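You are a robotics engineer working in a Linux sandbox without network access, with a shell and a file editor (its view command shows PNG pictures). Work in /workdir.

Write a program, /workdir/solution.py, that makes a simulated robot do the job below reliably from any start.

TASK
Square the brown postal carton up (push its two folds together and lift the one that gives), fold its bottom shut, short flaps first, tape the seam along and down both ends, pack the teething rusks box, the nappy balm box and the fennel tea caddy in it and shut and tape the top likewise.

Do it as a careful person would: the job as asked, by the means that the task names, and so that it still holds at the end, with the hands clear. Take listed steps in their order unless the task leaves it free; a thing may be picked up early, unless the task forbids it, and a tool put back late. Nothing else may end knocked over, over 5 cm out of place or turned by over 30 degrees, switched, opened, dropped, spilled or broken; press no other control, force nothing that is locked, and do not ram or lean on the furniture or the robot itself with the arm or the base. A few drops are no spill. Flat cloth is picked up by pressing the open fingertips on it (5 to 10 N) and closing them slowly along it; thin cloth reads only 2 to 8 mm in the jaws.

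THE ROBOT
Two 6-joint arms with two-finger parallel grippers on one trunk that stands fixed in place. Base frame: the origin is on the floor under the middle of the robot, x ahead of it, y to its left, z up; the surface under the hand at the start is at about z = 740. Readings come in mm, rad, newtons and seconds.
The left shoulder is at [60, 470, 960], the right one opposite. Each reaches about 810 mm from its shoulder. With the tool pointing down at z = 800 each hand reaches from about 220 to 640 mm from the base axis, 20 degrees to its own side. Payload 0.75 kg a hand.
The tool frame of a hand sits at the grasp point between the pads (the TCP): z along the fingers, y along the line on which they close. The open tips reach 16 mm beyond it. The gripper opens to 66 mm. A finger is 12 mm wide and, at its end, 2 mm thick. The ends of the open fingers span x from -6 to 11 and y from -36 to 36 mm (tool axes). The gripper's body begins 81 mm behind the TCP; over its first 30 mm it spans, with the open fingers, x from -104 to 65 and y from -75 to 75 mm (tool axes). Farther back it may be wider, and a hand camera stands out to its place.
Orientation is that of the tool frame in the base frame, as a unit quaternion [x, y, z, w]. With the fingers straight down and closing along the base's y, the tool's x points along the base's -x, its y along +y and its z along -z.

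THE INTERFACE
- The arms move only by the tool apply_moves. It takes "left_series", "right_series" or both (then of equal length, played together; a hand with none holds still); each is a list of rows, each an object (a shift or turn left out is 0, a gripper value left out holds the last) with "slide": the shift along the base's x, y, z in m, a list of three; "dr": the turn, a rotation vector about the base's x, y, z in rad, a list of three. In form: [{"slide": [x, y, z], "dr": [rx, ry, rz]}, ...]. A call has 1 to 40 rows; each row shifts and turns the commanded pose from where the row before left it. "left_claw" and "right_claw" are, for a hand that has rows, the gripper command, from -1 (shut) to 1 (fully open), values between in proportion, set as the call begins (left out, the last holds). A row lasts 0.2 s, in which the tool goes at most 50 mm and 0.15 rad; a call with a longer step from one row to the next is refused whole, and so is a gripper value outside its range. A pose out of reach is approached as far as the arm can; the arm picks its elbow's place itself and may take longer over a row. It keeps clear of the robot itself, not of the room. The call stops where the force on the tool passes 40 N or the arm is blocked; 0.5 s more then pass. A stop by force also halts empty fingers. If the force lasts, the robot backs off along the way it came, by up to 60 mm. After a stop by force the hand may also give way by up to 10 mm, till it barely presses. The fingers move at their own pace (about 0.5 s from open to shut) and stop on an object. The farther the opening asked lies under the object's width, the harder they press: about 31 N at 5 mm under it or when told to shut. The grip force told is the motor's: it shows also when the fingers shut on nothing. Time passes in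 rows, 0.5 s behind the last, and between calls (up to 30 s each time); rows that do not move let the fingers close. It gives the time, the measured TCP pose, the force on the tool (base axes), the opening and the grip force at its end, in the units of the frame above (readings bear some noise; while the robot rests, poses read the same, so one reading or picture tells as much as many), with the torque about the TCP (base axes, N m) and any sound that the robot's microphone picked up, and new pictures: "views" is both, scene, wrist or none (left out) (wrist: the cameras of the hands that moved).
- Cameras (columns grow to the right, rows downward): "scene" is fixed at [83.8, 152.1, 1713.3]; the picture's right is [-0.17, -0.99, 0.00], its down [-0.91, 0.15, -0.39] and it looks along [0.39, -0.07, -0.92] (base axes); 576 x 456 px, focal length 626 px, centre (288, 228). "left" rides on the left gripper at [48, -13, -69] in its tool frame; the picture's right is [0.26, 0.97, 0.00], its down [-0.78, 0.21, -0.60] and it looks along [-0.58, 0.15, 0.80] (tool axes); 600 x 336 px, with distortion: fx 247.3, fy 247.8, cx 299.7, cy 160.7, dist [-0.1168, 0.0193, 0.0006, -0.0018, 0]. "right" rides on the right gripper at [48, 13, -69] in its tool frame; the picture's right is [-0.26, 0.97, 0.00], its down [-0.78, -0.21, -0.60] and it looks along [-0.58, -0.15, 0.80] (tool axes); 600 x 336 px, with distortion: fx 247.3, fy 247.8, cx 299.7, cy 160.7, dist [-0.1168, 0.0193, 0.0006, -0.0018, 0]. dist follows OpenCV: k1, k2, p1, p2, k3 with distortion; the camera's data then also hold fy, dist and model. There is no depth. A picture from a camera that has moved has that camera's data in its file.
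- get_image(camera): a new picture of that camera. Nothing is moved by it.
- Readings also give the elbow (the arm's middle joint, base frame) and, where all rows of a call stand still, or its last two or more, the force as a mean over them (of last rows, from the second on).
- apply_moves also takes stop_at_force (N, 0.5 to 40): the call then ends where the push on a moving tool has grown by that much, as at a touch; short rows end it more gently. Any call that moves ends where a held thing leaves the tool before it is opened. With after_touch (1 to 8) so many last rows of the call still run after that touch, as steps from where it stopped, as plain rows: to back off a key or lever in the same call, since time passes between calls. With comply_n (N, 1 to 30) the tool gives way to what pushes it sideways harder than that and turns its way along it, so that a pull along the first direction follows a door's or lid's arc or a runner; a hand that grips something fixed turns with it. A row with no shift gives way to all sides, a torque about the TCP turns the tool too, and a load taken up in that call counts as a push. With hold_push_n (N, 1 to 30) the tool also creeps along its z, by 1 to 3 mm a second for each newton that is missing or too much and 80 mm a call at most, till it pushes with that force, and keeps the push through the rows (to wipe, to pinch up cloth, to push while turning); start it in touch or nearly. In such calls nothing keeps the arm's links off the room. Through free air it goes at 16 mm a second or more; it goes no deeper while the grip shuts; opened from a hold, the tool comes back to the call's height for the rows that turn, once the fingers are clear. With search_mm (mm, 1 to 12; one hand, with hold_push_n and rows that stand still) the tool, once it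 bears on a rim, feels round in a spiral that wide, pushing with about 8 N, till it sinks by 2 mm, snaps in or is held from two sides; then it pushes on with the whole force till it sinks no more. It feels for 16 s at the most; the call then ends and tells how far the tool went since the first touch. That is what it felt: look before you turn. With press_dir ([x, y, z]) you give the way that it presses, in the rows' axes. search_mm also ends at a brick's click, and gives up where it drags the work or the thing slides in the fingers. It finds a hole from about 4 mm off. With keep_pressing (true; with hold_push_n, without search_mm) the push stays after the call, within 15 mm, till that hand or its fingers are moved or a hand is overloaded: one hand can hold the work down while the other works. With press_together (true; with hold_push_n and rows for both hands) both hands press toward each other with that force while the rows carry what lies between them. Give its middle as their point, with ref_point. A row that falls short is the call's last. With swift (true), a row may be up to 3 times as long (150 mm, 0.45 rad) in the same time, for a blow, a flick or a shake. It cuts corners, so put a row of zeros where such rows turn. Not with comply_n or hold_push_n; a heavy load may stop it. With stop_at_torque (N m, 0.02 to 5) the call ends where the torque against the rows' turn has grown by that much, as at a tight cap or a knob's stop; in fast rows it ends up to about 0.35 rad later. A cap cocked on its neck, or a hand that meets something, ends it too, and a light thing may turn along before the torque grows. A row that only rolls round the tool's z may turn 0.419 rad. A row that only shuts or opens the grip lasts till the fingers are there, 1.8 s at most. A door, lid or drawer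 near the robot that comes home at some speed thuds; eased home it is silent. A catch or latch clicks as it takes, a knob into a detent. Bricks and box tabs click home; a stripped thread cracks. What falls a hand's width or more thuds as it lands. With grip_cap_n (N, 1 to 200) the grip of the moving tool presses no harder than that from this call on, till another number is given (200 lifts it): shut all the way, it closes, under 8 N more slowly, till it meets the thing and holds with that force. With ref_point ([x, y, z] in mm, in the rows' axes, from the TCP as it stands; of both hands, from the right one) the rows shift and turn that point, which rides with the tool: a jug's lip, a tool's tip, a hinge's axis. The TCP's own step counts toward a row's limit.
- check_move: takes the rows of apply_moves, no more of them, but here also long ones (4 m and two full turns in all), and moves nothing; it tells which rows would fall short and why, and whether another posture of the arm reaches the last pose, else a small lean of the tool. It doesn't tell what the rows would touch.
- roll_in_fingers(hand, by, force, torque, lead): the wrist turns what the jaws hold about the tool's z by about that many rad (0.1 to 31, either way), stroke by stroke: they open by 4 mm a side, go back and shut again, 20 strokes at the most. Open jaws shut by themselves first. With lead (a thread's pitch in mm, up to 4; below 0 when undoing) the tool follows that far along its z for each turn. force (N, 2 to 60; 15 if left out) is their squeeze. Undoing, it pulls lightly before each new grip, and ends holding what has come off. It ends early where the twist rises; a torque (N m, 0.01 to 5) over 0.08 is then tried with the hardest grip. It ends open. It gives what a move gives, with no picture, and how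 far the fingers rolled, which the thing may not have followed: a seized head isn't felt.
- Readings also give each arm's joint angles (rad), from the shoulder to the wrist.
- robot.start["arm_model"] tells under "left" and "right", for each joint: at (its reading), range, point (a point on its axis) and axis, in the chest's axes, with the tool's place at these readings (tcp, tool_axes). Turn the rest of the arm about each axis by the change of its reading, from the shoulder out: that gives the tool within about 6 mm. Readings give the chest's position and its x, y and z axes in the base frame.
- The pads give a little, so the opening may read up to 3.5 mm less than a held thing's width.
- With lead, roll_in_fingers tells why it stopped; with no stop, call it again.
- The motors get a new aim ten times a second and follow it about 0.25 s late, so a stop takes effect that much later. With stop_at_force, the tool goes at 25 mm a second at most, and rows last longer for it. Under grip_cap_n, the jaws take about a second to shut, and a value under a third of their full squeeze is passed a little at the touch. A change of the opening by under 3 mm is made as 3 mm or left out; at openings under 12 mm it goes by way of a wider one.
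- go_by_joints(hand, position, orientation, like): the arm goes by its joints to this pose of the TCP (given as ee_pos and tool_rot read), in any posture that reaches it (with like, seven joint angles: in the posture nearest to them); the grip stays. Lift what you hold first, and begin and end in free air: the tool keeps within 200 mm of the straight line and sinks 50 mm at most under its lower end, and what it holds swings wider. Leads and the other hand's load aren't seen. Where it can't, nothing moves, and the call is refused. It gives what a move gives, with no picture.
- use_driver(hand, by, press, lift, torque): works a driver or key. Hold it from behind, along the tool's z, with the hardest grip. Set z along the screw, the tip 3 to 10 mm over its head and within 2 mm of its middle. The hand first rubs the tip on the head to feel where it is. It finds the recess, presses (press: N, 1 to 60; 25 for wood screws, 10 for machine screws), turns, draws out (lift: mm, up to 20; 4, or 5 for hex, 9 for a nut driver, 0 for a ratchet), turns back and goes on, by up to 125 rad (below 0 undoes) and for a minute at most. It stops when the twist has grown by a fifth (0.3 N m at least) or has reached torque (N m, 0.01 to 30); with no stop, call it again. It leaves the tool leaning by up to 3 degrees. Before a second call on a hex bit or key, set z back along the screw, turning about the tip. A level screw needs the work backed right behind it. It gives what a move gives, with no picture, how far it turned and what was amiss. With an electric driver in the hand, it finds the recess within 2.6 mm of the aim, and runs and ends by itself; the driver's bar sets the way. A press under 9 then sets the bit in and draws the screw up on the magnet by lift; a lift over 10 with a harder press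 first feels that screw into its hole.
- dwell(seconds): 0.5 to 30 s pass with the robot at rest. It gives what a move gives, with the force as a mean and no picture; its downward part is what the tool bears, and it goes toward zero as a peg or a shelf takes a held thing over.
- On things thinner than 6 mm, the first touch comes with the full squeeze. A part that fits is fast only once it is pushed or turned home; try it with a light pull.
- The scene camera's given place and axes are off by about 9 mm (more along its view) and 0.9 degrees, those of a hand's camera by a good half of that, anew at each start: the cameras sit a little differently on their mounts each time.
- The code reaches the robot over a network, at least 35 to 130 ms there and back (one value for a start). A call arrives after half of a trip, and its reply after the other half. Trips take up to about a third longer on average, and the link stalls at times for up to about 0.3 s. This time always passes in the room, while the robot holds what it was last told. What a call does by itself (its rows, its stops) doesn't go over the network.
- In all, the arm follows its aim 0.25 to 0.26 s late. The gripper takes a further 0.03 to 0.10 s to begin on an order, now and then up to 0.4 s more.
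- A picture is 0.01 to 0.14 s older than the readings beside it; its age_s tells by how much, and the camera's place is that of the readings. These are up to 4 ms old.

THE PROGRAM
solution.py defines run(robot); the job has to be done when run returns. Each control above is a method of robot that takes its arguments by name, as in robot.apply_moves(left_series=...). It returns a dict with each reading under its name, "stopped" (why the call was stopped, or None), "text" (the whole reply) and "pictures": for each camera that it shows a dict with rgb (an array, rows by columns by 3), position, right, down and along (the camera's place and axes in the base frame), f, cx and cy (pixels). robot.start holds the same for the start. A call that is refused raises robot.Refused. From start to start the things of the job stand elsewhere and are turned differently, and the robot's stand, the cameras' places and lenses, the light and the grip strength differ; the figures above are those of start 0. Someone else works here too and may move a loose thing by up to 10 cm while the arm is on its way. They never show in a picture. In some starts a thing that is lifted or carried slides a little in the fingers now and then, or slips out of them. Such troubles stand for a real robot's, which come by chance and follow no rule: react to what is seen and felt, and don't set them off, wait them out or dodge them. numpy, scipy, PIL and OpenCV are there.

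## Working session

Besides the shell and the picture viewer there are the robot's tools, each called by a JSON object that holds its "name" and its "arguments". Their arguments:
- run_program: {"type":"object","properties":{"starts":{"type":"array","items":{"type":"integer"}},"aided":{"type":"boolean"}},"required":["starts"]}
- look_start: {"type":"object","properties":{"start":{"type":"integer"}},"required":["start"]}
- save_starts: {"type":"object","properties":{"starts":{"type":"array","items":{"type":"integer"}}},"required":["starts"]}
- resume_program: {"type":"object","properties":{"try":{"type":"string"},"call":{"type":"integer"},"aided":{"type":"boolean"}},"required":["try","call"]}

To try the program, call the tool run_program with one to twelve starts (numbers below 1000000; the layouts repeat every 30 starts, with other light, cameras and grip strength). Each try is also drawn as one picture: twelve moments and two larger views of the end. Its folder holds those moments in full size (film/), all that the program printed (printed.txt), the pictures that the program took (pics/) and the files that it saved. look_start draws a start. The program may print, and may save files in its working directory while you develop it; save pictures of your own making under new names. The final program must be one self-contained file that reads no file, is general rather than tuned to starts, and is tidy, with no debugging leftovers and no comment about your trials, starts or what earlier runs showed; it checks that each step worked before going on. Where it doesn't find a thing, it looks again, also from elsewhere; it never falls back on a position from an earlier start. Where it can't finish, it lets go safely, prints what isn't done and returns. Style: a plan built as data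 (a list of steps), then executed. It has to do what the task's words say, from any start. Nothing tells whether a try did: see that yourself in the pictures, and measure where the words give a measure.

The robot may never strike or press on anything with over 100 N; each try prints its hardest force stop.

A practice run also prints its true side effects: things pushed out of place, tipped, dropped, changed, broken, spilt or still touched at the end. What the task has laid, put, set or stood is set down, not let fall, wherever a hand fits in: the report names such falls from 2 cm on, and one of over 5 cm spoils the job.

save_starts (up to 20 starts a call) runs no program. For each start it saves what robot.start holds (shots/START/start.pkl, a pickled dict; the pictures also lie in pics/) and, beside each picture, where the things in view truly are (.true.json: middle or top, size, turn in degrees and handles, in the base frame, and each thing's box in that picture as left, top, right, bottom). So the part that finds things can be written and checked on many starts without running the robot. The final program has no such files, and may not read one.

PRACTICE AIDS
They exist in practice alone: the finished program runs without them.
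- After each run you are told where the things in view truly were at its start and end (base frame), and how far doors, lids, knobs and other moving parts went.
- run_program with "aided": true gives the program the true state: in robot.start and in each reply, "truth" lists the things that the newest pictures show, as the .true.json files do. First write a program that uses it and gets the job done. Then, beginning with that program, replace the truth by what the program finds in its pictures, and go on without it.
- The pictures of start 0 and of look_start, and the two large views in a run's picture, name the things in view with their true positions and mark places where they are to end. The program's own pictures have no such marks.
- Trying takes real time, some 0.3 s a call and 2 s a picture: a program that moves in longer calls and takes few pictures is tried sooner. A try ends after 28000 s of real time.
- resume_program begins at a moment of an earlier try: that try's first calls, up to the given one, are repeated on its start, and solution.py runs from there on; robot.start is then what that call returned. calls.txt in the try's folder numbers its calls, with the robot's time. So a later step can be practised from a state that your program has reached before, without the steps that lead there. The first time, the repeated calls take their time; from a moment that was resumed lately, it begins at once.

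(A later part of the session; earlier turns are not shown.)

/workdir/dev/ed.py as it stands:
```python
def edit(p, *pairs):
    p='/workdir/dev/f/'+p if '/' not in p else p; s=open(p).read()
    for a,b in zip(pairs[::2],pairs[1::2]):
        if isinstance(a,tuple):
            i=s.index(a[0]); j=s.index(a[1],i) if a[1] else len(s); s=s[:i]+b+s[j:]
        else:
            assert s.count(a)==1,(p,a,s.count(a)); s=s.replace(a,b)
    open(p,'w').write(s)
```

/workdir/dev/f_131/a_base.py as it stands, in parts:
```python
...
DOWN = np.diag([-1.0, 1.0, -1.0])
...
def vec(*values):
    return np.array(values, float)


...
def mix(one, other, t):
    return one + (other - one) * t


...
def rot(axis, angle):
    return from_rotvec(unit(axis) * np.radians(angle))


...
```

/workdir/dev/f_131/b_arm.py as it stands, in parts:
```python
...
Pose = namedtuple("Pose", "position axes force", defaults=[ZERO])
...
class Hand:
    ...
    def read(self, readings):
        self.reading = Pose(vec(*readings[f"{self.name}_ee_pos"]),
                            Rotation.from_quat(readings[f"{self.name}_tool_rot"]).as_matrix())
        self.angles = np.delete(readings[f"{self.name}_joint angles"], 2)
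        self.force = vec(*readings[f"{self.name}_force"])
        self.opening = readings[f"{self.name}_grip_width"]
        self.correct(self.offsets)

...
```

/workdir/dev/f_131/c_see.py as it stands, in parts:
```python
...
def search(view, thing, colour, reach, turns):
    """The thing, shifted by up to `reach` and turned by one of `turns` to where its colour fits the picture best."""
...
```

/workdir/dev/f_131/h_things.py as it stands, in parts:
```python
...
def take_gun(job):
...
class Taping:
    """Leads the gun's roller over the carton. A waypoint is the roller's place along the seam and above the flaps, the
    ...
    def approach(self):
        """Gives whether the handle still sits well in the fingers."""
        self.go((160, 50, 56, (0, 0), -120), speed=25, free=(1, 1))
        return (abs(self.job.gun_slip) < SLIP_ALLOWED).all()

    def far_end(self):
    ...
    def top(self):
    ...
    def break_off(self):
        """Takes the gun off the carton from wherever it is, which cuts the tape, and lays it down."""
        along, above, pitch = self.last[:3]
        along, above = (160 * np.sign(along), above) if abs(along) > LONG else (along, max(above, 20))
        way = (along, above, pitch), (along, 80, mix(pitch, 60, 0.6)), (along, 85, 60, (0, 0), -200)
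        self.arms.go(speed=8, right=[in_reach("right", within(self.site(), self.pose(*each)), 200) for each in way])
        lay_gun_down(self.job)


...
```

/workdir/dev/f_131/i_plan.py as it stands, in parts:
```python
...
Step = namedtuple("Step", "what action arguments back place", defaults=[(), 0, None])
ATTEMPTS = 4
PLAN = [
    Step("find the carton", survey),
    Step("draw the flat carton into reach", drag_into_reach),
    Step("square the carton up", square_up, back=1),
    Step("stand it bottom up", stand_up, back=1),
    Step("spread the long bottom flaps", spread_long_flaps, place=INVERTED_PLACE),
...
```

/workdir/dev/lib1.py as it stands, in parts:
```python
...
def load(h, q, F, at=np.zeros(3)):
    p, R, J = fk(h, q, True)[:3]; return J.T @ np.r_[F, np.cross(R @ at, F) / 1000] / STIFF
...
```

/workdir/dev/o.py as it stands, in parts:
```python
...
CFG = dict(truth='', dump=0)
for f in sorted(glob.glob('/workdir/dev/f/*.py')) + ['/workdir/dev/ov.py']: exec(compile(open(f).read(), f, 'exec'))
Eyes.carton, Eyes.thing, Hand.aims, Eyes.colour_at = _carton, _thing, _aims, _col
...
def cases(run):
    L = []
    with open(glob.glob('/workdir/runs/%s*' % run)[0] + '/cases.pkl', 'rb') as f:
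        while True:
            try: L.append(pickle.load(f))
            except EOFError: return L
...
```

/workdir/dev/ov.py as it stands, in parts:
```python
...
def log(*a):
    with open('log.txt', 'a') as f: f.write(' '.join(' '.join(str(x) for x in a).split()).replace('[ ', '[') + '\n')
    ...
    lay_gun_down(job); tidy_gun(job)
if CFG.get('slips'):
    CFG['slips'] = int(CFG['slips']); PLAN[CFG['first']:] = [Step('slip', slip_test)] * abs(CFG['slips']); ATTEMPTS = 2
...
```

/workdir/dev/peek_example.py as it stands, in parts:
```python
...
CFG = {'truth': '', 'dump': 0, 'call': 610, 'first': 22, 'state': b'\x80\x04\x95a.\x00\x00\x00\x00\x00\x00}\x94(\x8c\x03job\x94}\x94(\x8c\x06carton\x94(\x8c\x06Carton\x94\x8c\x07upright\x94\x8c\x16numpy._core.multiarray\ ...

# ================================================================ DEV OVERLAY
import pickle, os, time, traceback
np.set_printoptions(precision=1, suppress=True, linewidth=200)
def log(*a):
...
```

```bash
cd /workdir && grep -m1 -A32 "tape_seam" runs/134_start57/log.txt | grep -E " T |STOP|HEARD|TROUB" | cut -c1-120; cat > dev/fe.py <<'E'
import glob,re,pickle,sys,numpy as np
for d in sorted(sum([glob.glob('/workdir/runs/%s_start*'%a) for a in sys.argv[1:]],[])):
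    L=open(d+'/log.txt').read().split('=====')
    out=[]
    for s in L:
        if 'tape_seam' not in s[:30]: continue
        far=[l for l in s.split('\n') if ' T [135 -46' in l]; near=[l for l in s.split('\n') if ' T [-135 -11' in l]; top=[l for l in s.split('\n') if ' T [18 11' in l]
        up=[l for l in s.split('\n') if ' T [135 -6 ' in l]; down=[l for l in s.split('\n') if re.search(r' T \[-135 -\d\d 28\] \([\d.]+, -1',l)]
        g=lambda l,k: re.search(' '+k+r'(-?[\d.]+)',l).group(1) if l else '-'
        out.append('far%d w%s up%d w%s top p%s w%s near%d dn%d w%s'%(len(far),g(far and far[-1],'w'),len(up),g(up and up[-1],'w'),g(top and top[0],'p'),g(top and top[0],'w'),len(near),len(down),g(down and down[-1],'w')))
    gf=[]
    try:
        with open(d+'/cases.pkl','rb') as f:
            while not gf:
                c=pickle.load(f)
                if c['kind']=='held': gf.append(c['readings']['right_grasp_force'])
    except Exception as e: pass
    print(d.split('/')[-1],gf,' | '.join(out))
E
python3 dev/fe.py 123 128 132 134
```

```text
165 T [160 50 56] (0, 0) > [160 -93 50] p57 e [1 -4 2] M0.2 w22 D512
169 T [160 40 56] > [159 11 37] p57 e [0 -4 2] M0.3 w22 D517
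173 T [158 -44 58] > [157 2 -49] p59 e [1 -2 2] M0.2 w22 D489
177 T [150 -46 58] > [150 1 -46] p58 e [0 -1 2] M0.2 w22 D481
181 T [135 -46 77] (-3, 0) > [133 0 -47] p78 e [0 0 1] M-0.5 w22 D545
185 T [135 -46 78] (-4, 0) > [134 -1 -47] p78 e [0 1 1] M-0.5 w23 D553
189 T [135 -46 79] (-5, 0) > [134 0 -48] p79 e [0 -1 1] M-0.6 w24 D561
193 T [135 -46 80] (-6, 0) > [136 1 -49] p79 e [-1 -2 1] M-0.7 w25 D566
197 T [135 -46 81] (-7, 0) > [135 2 -48] p79 e [1 -2 0] M-0.8 w26 D570 rip
201 T [135 -28 81] (-7.8, 0) > [135 3 -33] p79 e [0 -2 0] M-0.7 w27 D573 rip
205 T [135 -6 79] (-7.8, 0) > [136 2 -10] p77 e [-1 -3 0] M-0.5 w27 D570 rip
209 T [132 20 66] > [136 3 10] p67 e [1 -3 4] M0.1 w22 D519
213 T [108 20 66] > [116 4 14] p65 e [-2 -4 3] M0.2 w22 D500
217 T [102 11 66] (-1.5, -8) > [106 3 10] p63 e [0 -3 1] M-0.5 w24 D493 rip
221 T [78 11 66] (-1.5, -8) > [97 0 10] p60 e [0 -3 1] M-0.5 w24 D473 rip
228 T [48 11 66] (-1.5, -8) > [66 -3 10] p60 e [1 -3 1] M-0.5 w24 D446 rip
232 T [18 11 66] (-1.5, -8) > [37 1 10] p60 e [-1 -1 0] M-0.5 w24 D424 rip, rip
236 T [-12 11 66] (-1.5, -8) > [7 2 10] p60 e [0 -3 0] M-0.5 w24 D399 rip
240 T [-42 11 66] (-1.5, -8) > [-21 3 11] p59 e [-3 -3 0] M-0.5 w24 D375 rip, rip
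244 T [-72 11 66] (-1.5, -8) > [-52 1 9] p60 e [1 -1 2] M-0.5 w24 D353 rip
248 T [-102 11 66] (-1.5, -8) > [-83 1 10] p60 e [1 -1 1] M-0.6 w24 D332 rip, rip
252 T [-130 11 66] (-1.5, -8) > [-113 2 10] p60 e [0 -1 2] M-0.5 w24 D315 rip
257 T [-143 8 28] > [-144 0 -1] p31 e [0 -1 0] M0.3 w22 D194
261 T [-142 -11 28] > [-142 1 -12] p30 e [0 0 4] M0.4 w22 D183
265 T [-135 -11 28] (6, 0) > [-136 -3 -24] p33 e [2 0 4] M0.6 w25 D180
269 T [-135 -11 28] (7.5, 0) > [-136 -4 -24] p33 e [1 1 4] M0.7 w26 D180
123_start168 [33.1] far1 w22 up1 w24 top p65 w22 near1 dn2 w23 | far1 w22 up1 w24 top p65 w22 near1 dn2 w24
123_start169 [32.7] far1 w22 up1 w24 top p67 w22 near1 dn2 w24 | far1 w22 up1 w24 top p63 w22 near1 dn2 w24
123_start176 [32.8] far1 w22 up1 w24 top p66 w22 near1 dn2 w24 | far1 w22 up1 w24 top p66 w22 near1 dn2 w25
123_start177 [33.1] far1 w22 up1 w24 top p65 w22 near1 dn2 w24 | far1 w22 up1 w24 top p64 w22 near1 dn2 w25
123_start180 [27.0] far2 w23 up1 w24 top p63 w23 near1 dn2 w24 | far2 w23 up1 w24 top p63 w23 near1 dn2 w25
123_start181 [31.7] far1 w22 up1 w24 top p63 w23 near1 dn2 w24 | far1 w22 up1 w24 top p64 w22 near1 dn2 w24
123_start182 [33.2] far1 w22 up1 w24 top p63 w23 near1 dn2 w24 | far1 w22 up1 w24 top p65 w23 near1 dn2 w24
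123_start183 [20.7] far6 w26 up2 w29 top p53 w25 near2 dn0 w- | far0 w- up0 w- top p- w- near0 dn0 w- | far0 w- up0 w- top p- w- near0 dn0 w- | far0 w- up0 w- top p- w- near0 dn0 w-
123_start184 [22.5] far3 w24 up1 w25 top p64 w23 near1 dn3 w26 | far3 w24 up2 w26 top p63 w23 near2 dn2 w26 | far3 w24 up2 w26 top p63 w23 near1 dn2 w25 | far3 w24 up1 w25 top p64 w23 near1 dn2 w25
123_start185 [32.9] far1 w22 up1 w24 top p63 w23 near1 dn2 w24 | far1 w22 up1 w24 top p61 w23 near1 dn2 w24
123_start186 [32.5] far1 w22 up1 w24 top p65 w22 near1 dn2 w24 | far1 w22 up1 w24 top p64 w23 near1 dn2 w25
123_start187 [25.1] far2 w23 up1 w24 top p64 w23 near1 dn2 w24 | far2 w23 up1 w24 top p63 w23 near1 dn2 w25
128_start178 [25.3] far3 w24 up1 w25 top p64 w23 near3 dn2 w26 | far3 w24 up1 w25 top p61 w24 near1 dn2 w26
128_start179 [22.9] far2 w23 up2 w26 top p62 w23 near1 dn2 w25 | far3 w23 up2 w26 top p63 w23 near2 dn1 w26
128_start183 [20.9] far3 w24 up2 w26 top p60 w24 near3 dn1 w26 | far4 w25 up2 w27 top p62 w23 near2 dn1 w26
128_start184 [22.9] far4 w25 up2 w28 top p61 w24 near4 dn1 w26 | far3 w24 up1 w25 top p64 w23 near3 dn2 w27
128_start186 [33.5] far5 w29 up0 w- top p- w- near0 dn0 w- | far1 w22 up1 w24 top p64 w23 near4 dn0 w- | far1 w22 up1 w24 top p64 w23 near1 dn2 w24 | far1 w22 up1 w24 top p65 w22 near1 dn2 w25
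128_start188 [33.1] far1 w22 up1 w24 top p65 w22 near1 dn2 w23 | far1 w22 up1 w24 top p64 w22 near1 dn2 w24
128_start189 [32.7] far1 w22 up1 w24 top p64 w22 near1 dn2 w24 | far1 w22 up1 w24 top p65 w22 near1 dn2 w24
128_start190 [29.7] far1 w22 up1 w24 top p65 w22 near1 dn2 w24 | far1 w22 up1 w24 top p64 w22 near1 dn2 w25
128_start191 [32.9] far1 w22 up1 w24 top p64 w22 near1 dn2 w23 | far1 w22 up1 w24 top p65 w22 near1 dn2 w24
128_start192 [33.1] far1 w22 up1 w23 top p66 w22 near1 dn2 w23 | far1 w22 up1 w23 top p65 w22 near1 dn2 w24
132_start193 [25.3] far1 w22 up1 w24 top p63 w23 near1 dn2 w25 | far2 w23 up1 w24 top p63 w23 near1 dn2 w25
132_start194 [23.0] far2 w23 up1 w24 top p63 w23 near2 dn2 w25 | far2 w23 up2 w25 top p62 w23 near1 dn2 w25
132_start195 [21.1] far4 w25 up1 w26 top p59 w24 near2 dn2 w26 | far4 w25 up2 w28 top p62 w23 near3 dn1 w27
132_start196 [31.0] far1 w22 up1 w24 top p63 w22 near1 dn2 w24 | far1 w22 up1 w24 top p63 w22 near1 dn2 w25
132_start197 [21.1] far4 w25 up1 w26 top p62 w24 near4 dn1 w27 | far4 w25 up2 w28 top p63 w23 near3 dn1 w27
132_start198 [32.7] far1 w22 up1 w24 top p65 w22 near1 dn2 w24 | far1 w22 up1 w24 top p65 w22 near1 dn2 w24
132_start199 [33.3] far1 w22 up1 w24 top p65 w22 near1 dn2 w24 | far1 w22 up1 w24 top p63 w22 near1 dn2 w24
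132_start206 [32.9] far1 w22 up1 w23 top p66 w22 near1 dn2 w23 | far1 w22 up1 w24 top p64 w22 near1 dn2 w24
132_start210 [33.0] far1 w22 up1 w24 top p64 w22 near1 dn2 w23 | far1 w22 up1 w24 top p64 w22 near1 dn2 w25
132_start211 [33.0] far1 w22 up1 w23 top p66 w22 near1 dn2 w24 | far1 w22 up1 w24 top p65 w22 near1 dn2 w24
132_start212 [26.8] far1 w22 up1 w24 top p63 w23 near1 dn2 w24 | far2 w23 up1 w24 top p63 w23 near1 dn2 w25
132_start213 [22.5] far2 w23 up1 w24 top p62 w23 near1 dn2 w24 | far2 w23 up2 w26 top p62 w23 near2 dn1 w26
134_start57 [20.2] far5 w26 up1 w27 top p60 w24 near4 dn2 w28 | far5 w26 up2 w29 top p61 w24 near4 dn0 w- | far5 w26 up0 w- top p- w- near0 dn0 w- | far0 w- up0 w- top p- w- near0 dn0 w- | far0 w- up0 w- top p- w- near0 dn0 w-
```

```bash
cd /workdir && grep -E "^(73[4-9]|74[0-6]) " runs/134_start57/moves.txt; python3 - <<'E'
exec(open('dev/ed.py').read())
edit('h_things.py',
'''        way = (along, above, pitch), (along, 80, mix(pitch, 60, 0.6)), (along, 85, 60, (0, 0), -200)
''','''        way = (along, above, min(pitch, 60)), (along, 80, min(pitch + 20, 56)), (along, 85, 56, (0, 0), -200)
''')
edit('/workdir/dev/ov.py','''if CFG.get('slips'):''','''def grip_test(job, x, z, tilt):
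    global GUN_GRIP
    GUN_GRIP = Pose(vec(x, -17.5, z), rot(Y, tilt) @ DOWN); log('GRIP', x, z, tilt)
    take_gun(job); t = Taping(job)
    try: t.approach(); t.far_end()
    except Trouble as e: log('LOST', e)
    t.break_off()
if CFG.get('grips'):
    PLAN[CFG['first']:] = [Step('grip', grip_test, tuple(map(float, g.split(',')))) for g in CFG['grips'].split('/')]; ATTEMPTS = 1
if CFG.get('slips'):''')
E
dev/B from=134:10 dump=0 grips=-44,-7,-12/-38,2,-12/-44,2,-28/-44,2,0/-44,9,-12
```

```text
744 l [311 -81 851] e[0. -0.1 0.1] 0.1 F[0 0 -2] w65.6
744 r [544 -27 997] e[0.2 -0.4 0.2] 0.0 F[9 4 -8] w21.8
745 l [311 -81 852] e[-0.4 0. 0.5] 0.1 F[1 -1 -2] w65.6
745 r [546 -29 1008] e[1.9 -2.3 11.1] 1.6 F[10 6 -4] w39.8
746 l [287 -79 1089] e[0.1 -4.3 13.2] 1.6 F[-1 10 -4] w65.6
746 r [551 -67 1109] e[3.1 -2.1 22.9] 3.0 F[3 0 -3] w39.8
resume /workdir/runs/134_start57 call 148
```

{"name": "resume_program", "arguments": {"try": "runs/134_start57", "call": 148, "aided": true}}

```text
start 57: the program ran to its end; ended at 539 s after 122 calls; force stops 0; side effects: none; picture: runs/135_start57/film.png
truly, at the start (base frame, mm): brown postal carton middle [410.0, 45.0, 742.0], turned -90.0 degrees; teething rusks box middle [520.0, 290.0, 779.0], turned -90.0 degrees; brown postal carton inside top [365.0, 45.0, 828.0], turned -90.0 degrees; nappy balm box middle [345.0, 290.0, 761.0], turned -86.0 degrees; fennel tea caddy middle [433.0, 290.0, 780.0], turned -90.0 degrees; brown postal carton front bottom flap middle [316.0, 45.0, 742.0], turned to 0.0 degrees (shut 90.0, open 0.0); brown postal carton left bottom flap middle [320.0, 80.0, 749.0], turned to 0.0 degrees (shut 90.0, open 0.0); brown postal carton left wall middle [410.0,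 80.0, 749.0], turned to 2.0 degrees (shut 90.0, open 0.0); brown postal carton back bottom flap middle [316.0, -125.0, 752.0], turned to 0.0 degrees (shut 90.0, open 0.0); brown postal carton back wall middle [410.0, -125.0, 752.0], turned to 178.0 degrees (shut 90.0, open 0.0); brown postal carton front top flap middle [504.0, 45.0, 742.0], turned to 0.0 degrees (shut 90.0, open 0.0); brown postal carton left top flap middle [500.0, 80.0, 749.0], turned to 0.0 degrees (shut 90.0, open 0.0); brown postal carton back top flap middle [504.0, -125.0, 752.0], turned to 0.0 degrees (shut 90.0, open 0.0); cream goods tray middle [435.0, 290.0, 747.0], turned -90.0 degrees; red tape gun middle [435.0, -385.0, 769.0], turned 10.0 degrees
truly, at the end (base frame, mm): brown postal carton middle [376.0, 11.0, 876.0], turned -169.0 degrees; teething rusks box middle [520.0, 290.0, 779.0], turned -90.0 degrees; nappy balm box middle [345.0, 290.0, 761.0], turned -86.0 degrees; fennel tea caddy middle [433.0, 290.0, 780.0], turned -90.0 degrees; brown postal carton back bottom flap middle [398.0, -126.0, 953.0], turned to 53.5 degrees (shut 90.0, open 0.0); brown postal carton back wall middle [404.0, -160.0, 876.0], turned to 91.8 degrees (shut 90.0, open 0.0); brown postal carton front bottom flap middle [382.0, -23.0, 953.0], turned to 53.5 degrees (shut 90.0, open 0.0); brown postal carton right bottom flap middle [313.0, -91.0, 919.0], turned to 95.2 degrees (shut 90.0, open 0.0); brown postal carton right wall middle [270.0, -98.0, 876.0], turned to 88.2 degrees (shut 90.0, open 0.0); brown postal carton left bottom flap middle [467.0, -58.0, 919.0], turned to 96.1 degrees (shut 90.0, open 0.0); brown postal carton back top flap middle [404.0, -159.0, 783.0], turned to 1.4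 degrees (shut 90.0, open 0.0); red tape gun middle [439.0, -379.0, 769.0], turned 11.0 degrees; brown postal carton front top flap middle [376.0, 11.0, 783.0], turned to 0.1 degrees (shut 90.0, open 0.0); brown postal carton left wall middle [510.0, -51.0, 876.0], turned to 88.2 degrees (shut 90.0, open 0.0); cream goods tray middle [435.0, 290.0, 747.0], turned -90.0 degrees; brown postal carton right top flap middle [270.0, -98.0, 787.0], turned to 0.0 degrees (shut 90.0, open 0.0)
truly, parts that move: brown postal carton front bottom flap turns from 90 (shut) to 0 (open) degrees: 0 at the start, -33.2 to 90.4 on the way, 53.5 at the end; brown postal carton left bottom flap turns from 90 (shut) to 0 (open) degrees: 0 at the start, 0 to 157.8 on the way, 96.1 at the end; brown postal carton left wall turns from 90 (shut) to 0 (open) degrees: 2 at the start, 2 to 131 on the way, 88.2 at the end; brown postal carton back bottom flap turns from 90 (shut) to 0 (open) degrees: 0 at the start, -32.2 to 90.4 on the way, 53.5 at the end; brown postal carton back wall turns from 90 (shut) to 0 (open) degrees: 178 at the start, 49 to 178 on the way, 91.8 at the end; brown postal carton front top flap turns from 90 (shut) to 0 (open) degrees: 0 at the start, -1.1 to 2.3 on the way, 0.1 at the end; brown postal carton left top flap turns from 90 (shut) to 0 (open) degrees: 0 at the start, 0 to 0 on the way, -0 at the end; brown postal carton back top flap turns from 90 (shut) to 0 (open) degrees: 0 at the start, -0.3 to 1.4 on the way, 1.4 at the end
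Trying to grip: the tape gun isn't to be seen.
After that: the tape gun isn't to be seen.
Not done: grip; grip; grip; grip
```

```bash
cd /workdir; grep -E "GRIP| T \[135|STOP|HEARD|TROUB|LOST|!!|FAIL" runs/135_start57/log.txt | cut -c1-110
```

```text
GRIP -44.0 -7.0 -12.0
181 T [135 -46 77] (-3, 0) > [135 13 -45] p77 e [-2 -5 -1] M-0.5 w22 D537
185 T [135 -46 78] (-4, 0) > [138 12 -49] p76 e [-3 -4 -1] M-0.6 w23 D550
189 T [135 -46 79] (-5, 0) > [135 15 -54] p77 e [-1 -5 -1] M-0.6 w24 D564
193 T [135 -46 80] (-6, 0) > [135 6 -57] p79 e [-1 -6 0] M-0.6 w24 D574
197 T [135 -46 81] (-7, 0) > [134 1 -58] p80 e [-1 -5 -1] M-1.0 w25 D581
201 T [135 -46 82] (-8, 0) > [136 1 -59] p80 e [-2 -6 0] M-1.2 w26 D586
LOST the tape doesn't take on the far end
!! joints right [381 -407 769] [11 15 148 171 13 -165] [11 17 148 176 16 -174]
!! joints right [384 -411 762] [10 19 148 175 19 -175] [10 19 148 180 20 -180]
!! joints right [384 -411 762] [10 19 148 176 19 -175] [10 19 148 180 20 -180]
GRIP -38.0 2.0 -12.0
!! joints right [384 -411 892] [11 -11 144 176 -14 -175] [10 -11 144 180 -14 -180]
!! joints right [384 -411 892] [11 -11 144 174 -14 -174] [10 -11 144 180 -14 -180]
!! joints right [290 -340 1000] [14 -12 139 138 1 -133] [29 -17 119 180 -78 -151]
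!! joints right [380 -380 1030] [15 -12 139 136 -1 -129] [16 -5 101 180 -83 -164]
!! joints right [250 -440 1030] [16 -15 139 140 -8 -133] [9 -32 125 180 -87 -171]
!! joints right [350 -220 1080] [35 1 93 -146 -42 177] [41 5 80 -180 -95 221]
!! joints right [470 -300 1060] [31 9 94 -124 -75 175] [23 17 67 -180 -96 203]
!! joints right [470 -470 1060] [29 21 98 -109 -94 166] [0 10 77 -180 -93 180]
TROUBLE the tape gun isn't to be seen
!! joints right [230 -550 1030] [5 -29 107 -146 -52 154] [-25 -33 126 -180 -87 155]
!! joints right [230 -550 1030] [-17 -37 119 -166 -87 157] [-25 -33 126 -180 -87 155]
!! joints right [230 -550 1030] [-17 -37 119 -166 -87 157] [-25 -33 126 -180 -87 155]
!! joints right [230 -550 1090] [-18 -34 105 -166 -98 159] [-25 -32 114 -180 -98 155]
!! joints right [230 -550 1090] [-23 -33 110 -175 -99 156] [-25 -32 114 -180 -98 155]
!! joints right [290 -340 1000] [7 -21 114 -40 -4 43] [29 -17 119 0 78 29]
!! joints right [380 -380 1030] [9 -23 118 -42 0 45] [16 -5 101 0 83 16]
!! joints right [250 -440 1030] [10 -23 118 -42 1 45] [9 -32 125 0 87 9]
!! joints right [350 -220 1080] [10 -24 119 -42 1 46] [41 5 80 0 95 41]
```

```bash
cd /workdir && python3 - <<'E'
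exec(open('dev/ed.py').read())
edit('/workdir/dev/ov.py','''    except Trouble as e: log('LOST', e)
    t.break_off()''','''    except Trouble as e: log('LOST', e)
    log('slip', job.gun_slip); job.gun_slip = np.zeros(6); t.break_off()''')
E
dev/B from=134:10 dump=0 grips=-44,7,-12/-48,2,15/-39,2,-12/-44,2,-28
```

```text
resume /workdir/runs/134_start57 call 148
```

{"name": "resume_program", "arguments": {"try": "runs/134_start57", "call": 148, "aided": true}}

```text
start 57: the program ran to its end; ended at 738 s after 260 calls; force stops 0; side effects: none; picture: runs/136_start57/film.png
truly, at the start (base frame, mm): brown postal carton middle [410.0, 45.0, 742.0], turned -90.0 degrees; teething rusks box middle [520.0, 290.0, 779.0], turned -90.0 degrees; brown postal carton inside top [365.0, 45.0, 828.0], turned -90.0 degrees; nappy balm box middle [345.0, 290.0, 761.0], turned -86.0 degrees; fennel tea caddy middle [433.0, 290.0, 780.0], turned -90.0 degrees; brown postal carton front bottom flap middle [316.0, 45.0, 742.0], turned to 0.0 degrees (shut 90.0, open 0.0); brown postal carton left bottom flap middle [320.0, 80.0, 749.0], turned to 0.0 degrees (shut 90.0, open 0.0); brown postal carton left wall middle [410.0, 80.0, 749.0], turned to 2.0 degrees (shut 90.0, open 0.0); brown postal carton back bottom flap middle [316.0, -125.0, 752.0], turned to 0.0 degrees (shut 90.0, open 0.0); brown postal carton back wall middle [410.0, -125.0, 752.0], turned to 178.0 degrees (shut 90.0, open 0.0); brown postal carton front top flap middle [504.0, 45.0, 742.0], turned to 0.0 degrees (shut 90.0, open 0.0); brown postal carton left top flap middle [500.0, 80.0, 749.0], turned to 0.0 degrees (shut 90.0, open 0.0); brown postal carton back top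 flap middle [504.0, -125.0, 752.0], turned to 0.0 degrees (shut 90.0, open 0.0); cream goods tray middle [435.0, 290.0, 747.0], turned -90.0 degrees; red tape gun middle [435.0, -385.0, 769.0], turned 10.0 degrees
truly, at the end (base frame, mm): brown postal carton middle [374.0, 11.0, 876.0], turned -169.0 degrees; teething rusks box middle [520.0, 290.0, 779.0], turned -90.0 degrees; nappy balm box middle [345.0, 290.0, 761.0], turned -86.0 degrees; fennel tea caddy middle [433.0, 290.0, 780.0], turned -90.0 degrees; brown postal carton back bottom flap middle [396.0, -126.0, 953.0], turned to 53.5 degrees (shut 90.0, open 0.0); brown postal carton back wall middle [402.0, -160.0, 876.0], turned to 91.9 degrees (shut 90.0, open 0.0); brown postal carton front bottom flap middle [381.0, -23.0, 953.0], turned to 53.5 degrees (shut 90.0, open 0.0); brown postal carton right bottom flap middle [311.0, -91.0, 920.0], turned to 94.9 degrees (shut 90.0, open 0.0); brown postal carton right wall middle [269.0, -98.0, 876.0], turned to 88.1 degrees (shut 90.0, open 0.0); brown postal carton left bottom flap middle [466.0, -58.0, 919.0], turned to 96.1 degrees (shut 90.0, open 0.0); brown postal carton back top flap middle [402.0, -159.0, 783.0], turned to 1.4 degrees (shut 90.0, open 0.0); red tape gun middle [451.0, -383.0, 769.0], turned 9.0 degrees; brown postal carton front top flap middle [375.0, 10.0, 783.0], turned to 0.7 degrees (shut 90.0, open 0.0); brown postal carton left wall middle [508.0, -51.0, 876.0], turned to 88.1 degrees (shut 90.0, open 0.0); cream goods tray middle [435.0, 290.0, 747.0], turned -90.0 degrees; brown postal carton right top flap middle [269.0, -98.0, 787.0], turned to 0.0 degrees (shut 90.0, open 0.0)
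truly, parts that move: brown postal carton front bottom flap turns from 90 (shut) to 0 (open) degrees: 0 at the start, 0 to 90.4 on the way, 53.5 at the end; brown postal carton left bottom flap turns from 90 (shut) to 0 (open) degrees: 0 at the start, 0 to 96.2 on the way, 96.1 at the end; brown postal carton left wall turns from 90 (shut) to 0 (open) degrees: 2 at the start, 2 to 88.1 on the way, 88.1 at the end; brown postal carton back bottom flap turns from 90 (shut) to 0 (open) degrees: 0 at the start, 0 to 90.4 on the way, 53.5 at the end; brown postal carton back wall turns from 90 (shut) to 0 (open) degrees: 178 at the start, 91.9 to 178 on the way, 91.9 at the end; brown postal carton front top flap turns from 90 (shut) to 0 (open) degrees: 0 at the start, -0.8 to 0.7 on the way, 0.7 at the end; brown postal carton left top flap turns from 90 (shut) to 0 (open) degrees: 0 at the start, 0 to 0 on the way, -0 at the end; brown postal carton back top flap turns from 90 (shut) to 0 (open) degrees: 0 at the start, 0 to 3.1 on the way, 1.4 at the end
Trying to grip: the fingers don't get round the tape gun.
Not done: grip
```

```bash
cd /workdir; grep -E "GRIP| T \[135|STOP|HEARD|TROUB|LOST|FAIL|^slip" runs/136_start57/log.txt | cut -c1-110; grep -c '!!' runs/136_start57/log.txt
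```

```text
GRIP -44.0 7.0 -12.0
181 T [135 -46 77] (-3, 0) > [134 -1 -46] p77 e [0 0 1] M-0.5 w22 D544
185 T [135 -46 78] (-4, 0) > [135 -1 -46] p78 e [-1 1 1] M-0.6 w23 D551
189 T [135 -46 79] (-5, 0) > [134 0 -47] p79 e [0 0 1] M-0.7 w24 D556
193 T [135 -46 80] (-6, 0) > [135 0 -48] p79 e [0 0 2] M-0.6 w25 D561
197 T [135 -46 81] (-7, 0) > [135 0 -48] p79 e [0 1 2] M-0.8 w26 D564 rip
201 T [135 -28 81] (-7.8, 0) > [133 0 -32] p79 e [2 -1 2] M-0.8 w27 D565 rip
205 T [135 -6 79] (-7.8, 0) > [133 0 -8] p77 e [2 -1 1] M-0.4 w27 D563
209 T [135 -6 79] (-9.3, 0) > [135 1 -6] p75 e [-1 -2 1] M-1.1 w29 D563 rip
slip [-3.1 -1.5 21.9 1.7 2.7 1.1]
210 HEARD snap
GRIP -48.0 2.0 15.0
248 T [135 -46 77] (-3, 0) > [134 3 -46] p77 e [1 -3 0] M-0.6 w22 D532
252 T [135 -46 78] (-4, 0) > [133 4 -46] p79 e [2 -3 0] M-0.5 w23 D539
256 T [135 -46 79] (-5, 0) > [135 4 -48] p79 e [0 -1 1] M-0.6 w24 D541
260 T [135 -46 80] (-6, 0) > [136 3 -49] p80 e [-1 0 1] M-0.5 w24 D544
264 T [135 -46 81] (-7, 0) > [134 1 -50] p80 e [1 2 1] M-0.7 w26 D545
268 T [135 -46 82] (-8, 0) > [134 0 -51] p81 e [1 4 0] M-0.8 w26 D549 rip
272 T [135 -28 82] (-8.8, 0) > [136 0 -37] p80 e [-1 4 2] M-0.8 w27 D551 rip
276 T [135 -6 80] (-8.8, 0) > [135 0 -12] p78 e [0 4 0] M-0.7 w28 D553 rip
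slip [3.6 9.7 19.1 2.5 3.1 -0.4]
277 HEARD snap
GRIP -39.0 2.0 -12.0
315 T [135 -46 77] (-3, 0) > [136 1 -48] p76 e [-1 -1 1] M-0.5 w22 D545
319 T [135 -46 78] (-4, 0) > [133 1 -48] p78 e [1 -2 1] M-0.6 w24 D554
323 T [135 -46 79] (-5, 0) > [135 1 -49] p78 e [0 -1 1] M-0.6 w24 D560
327 T [135 -46 80] (-6, 0) > [135 2 -50] p78 e [-1 -2 0] M-0.6 w25 D564 rip
331 T [135 -28 80] (-6.8, 0) > [136 2 -32] p77 e [-1 -3 0] M-0.7 w26 D568 rip
335 T [135 -6 78] (-6.8, 0) > [136 3 -11] p75 e [-1 -3 -1] M-0.5 w26 D567
339 T [135 -6 78] (-8.3, 0) > [134 2 -10] p75 e [0 -2 -1] M-1.0 w28 D566 rip
slip [-2.2 3.1 20. 9.6 1.9 -0.5]
340 HEARD snap
GRIP -44.0 2.0 -28.0
TROUBLE the fingers don't get round the tape gun
6
```

```bash
cd /workdir && grep -E " T \[1[0-9][0-9] .*snap" runs/*/log.txt | sed 's/runs.//;s/.log.txt//' | cut -c1-130 | tail -20; echo; grep -h -E " T \[135 -(28|46) " runs/1[0-3]*/log.txt | grep -o " p[0-9]* " | sort | uniq -c | tr '\n' ' '; echo; grep -h -E " T \[135 -6 " runs/1[0-3]*/log.txt | grep -o " p[0-9]* " | sort | uniq -c | tr '\n' ' '; sed -n 1,12p dev/gun.py | cut -c1-160
```

```text
123_start183:220 T [132 20 66] > [143 -35 13] p63 e [0 14 0] M0.3 w22 D493 snap
134_start57:734 T [135 -28 81] (-7.8, 0) > [133 6 -36] p79 e [1 -5 0] M-0.7 w27 D559 snap, rip, snap, rip

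      1  p72        1  p75       49  p76      199  p77      160  p78       71  p79        9  p80        3  p81  
      5  p73       48  p74      100  p75       36  p76        8  p77        2  p78  ROLLER = A(142.5, -51.5, 0); GRIP = A(-44, -17.5, 2); GRIP_R = rot(Y, -12) @ DOWN
def gunR(nose, pitch): return rot(np.cross(Z, nose), pitch) @ np.column_stack([nose, Z, np.cross(nose, Z)])
def gunat(p, Rg, *F): return (p + Rg @ (GRIP - ROLLER), Rg @ GRIP_R, *F)
def slerp(R0, R1, t): return RV(rv(R1 @ R0.T) * t) @ R0
def raise_path(p, Rg):
    R1 = gunR(rot(Z, min(5, np.degrees(np.arctan2(Rg[1, 0], Rg[0, 0])))) @ X, 66); W = []
    for t in np.linspace(0, 1, 13):
        R = slerp(Rg, R1, t); c = R[2, 2]
        W.append(gunat(A(p[0], p[1], 740 + 29 * c + 12 * np.sqrt(max(0, 1 - c * c)) + max(0, 0.6 - c) * 150) - Rg[:, 0] * 110 * t, R))
    return W
def pick_gun(b, g):
    Rg = rot(Z, g['yaw']); p = A(*g['centre']) + Rg @ ROLLER
```

```bash
cd /workdir/runs/133_start57 && python3 - <<'E'
from PIL import Image
A=Image.open('pics/555_scene.png').crop((190,110,330,240)).resize((700,650),Image.LANCZOS)
B=Image.open('pics/587_scene.png').crop((100,110,380,300)).resize((958,650),Image.LANCZOS)
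W=Image.new('RGB',(1658,650)); W.paste(A,(0,0)); W.paste(B,(700,0)); W.save('/workdir/v57.png')
E
```

```text
(no output)
```

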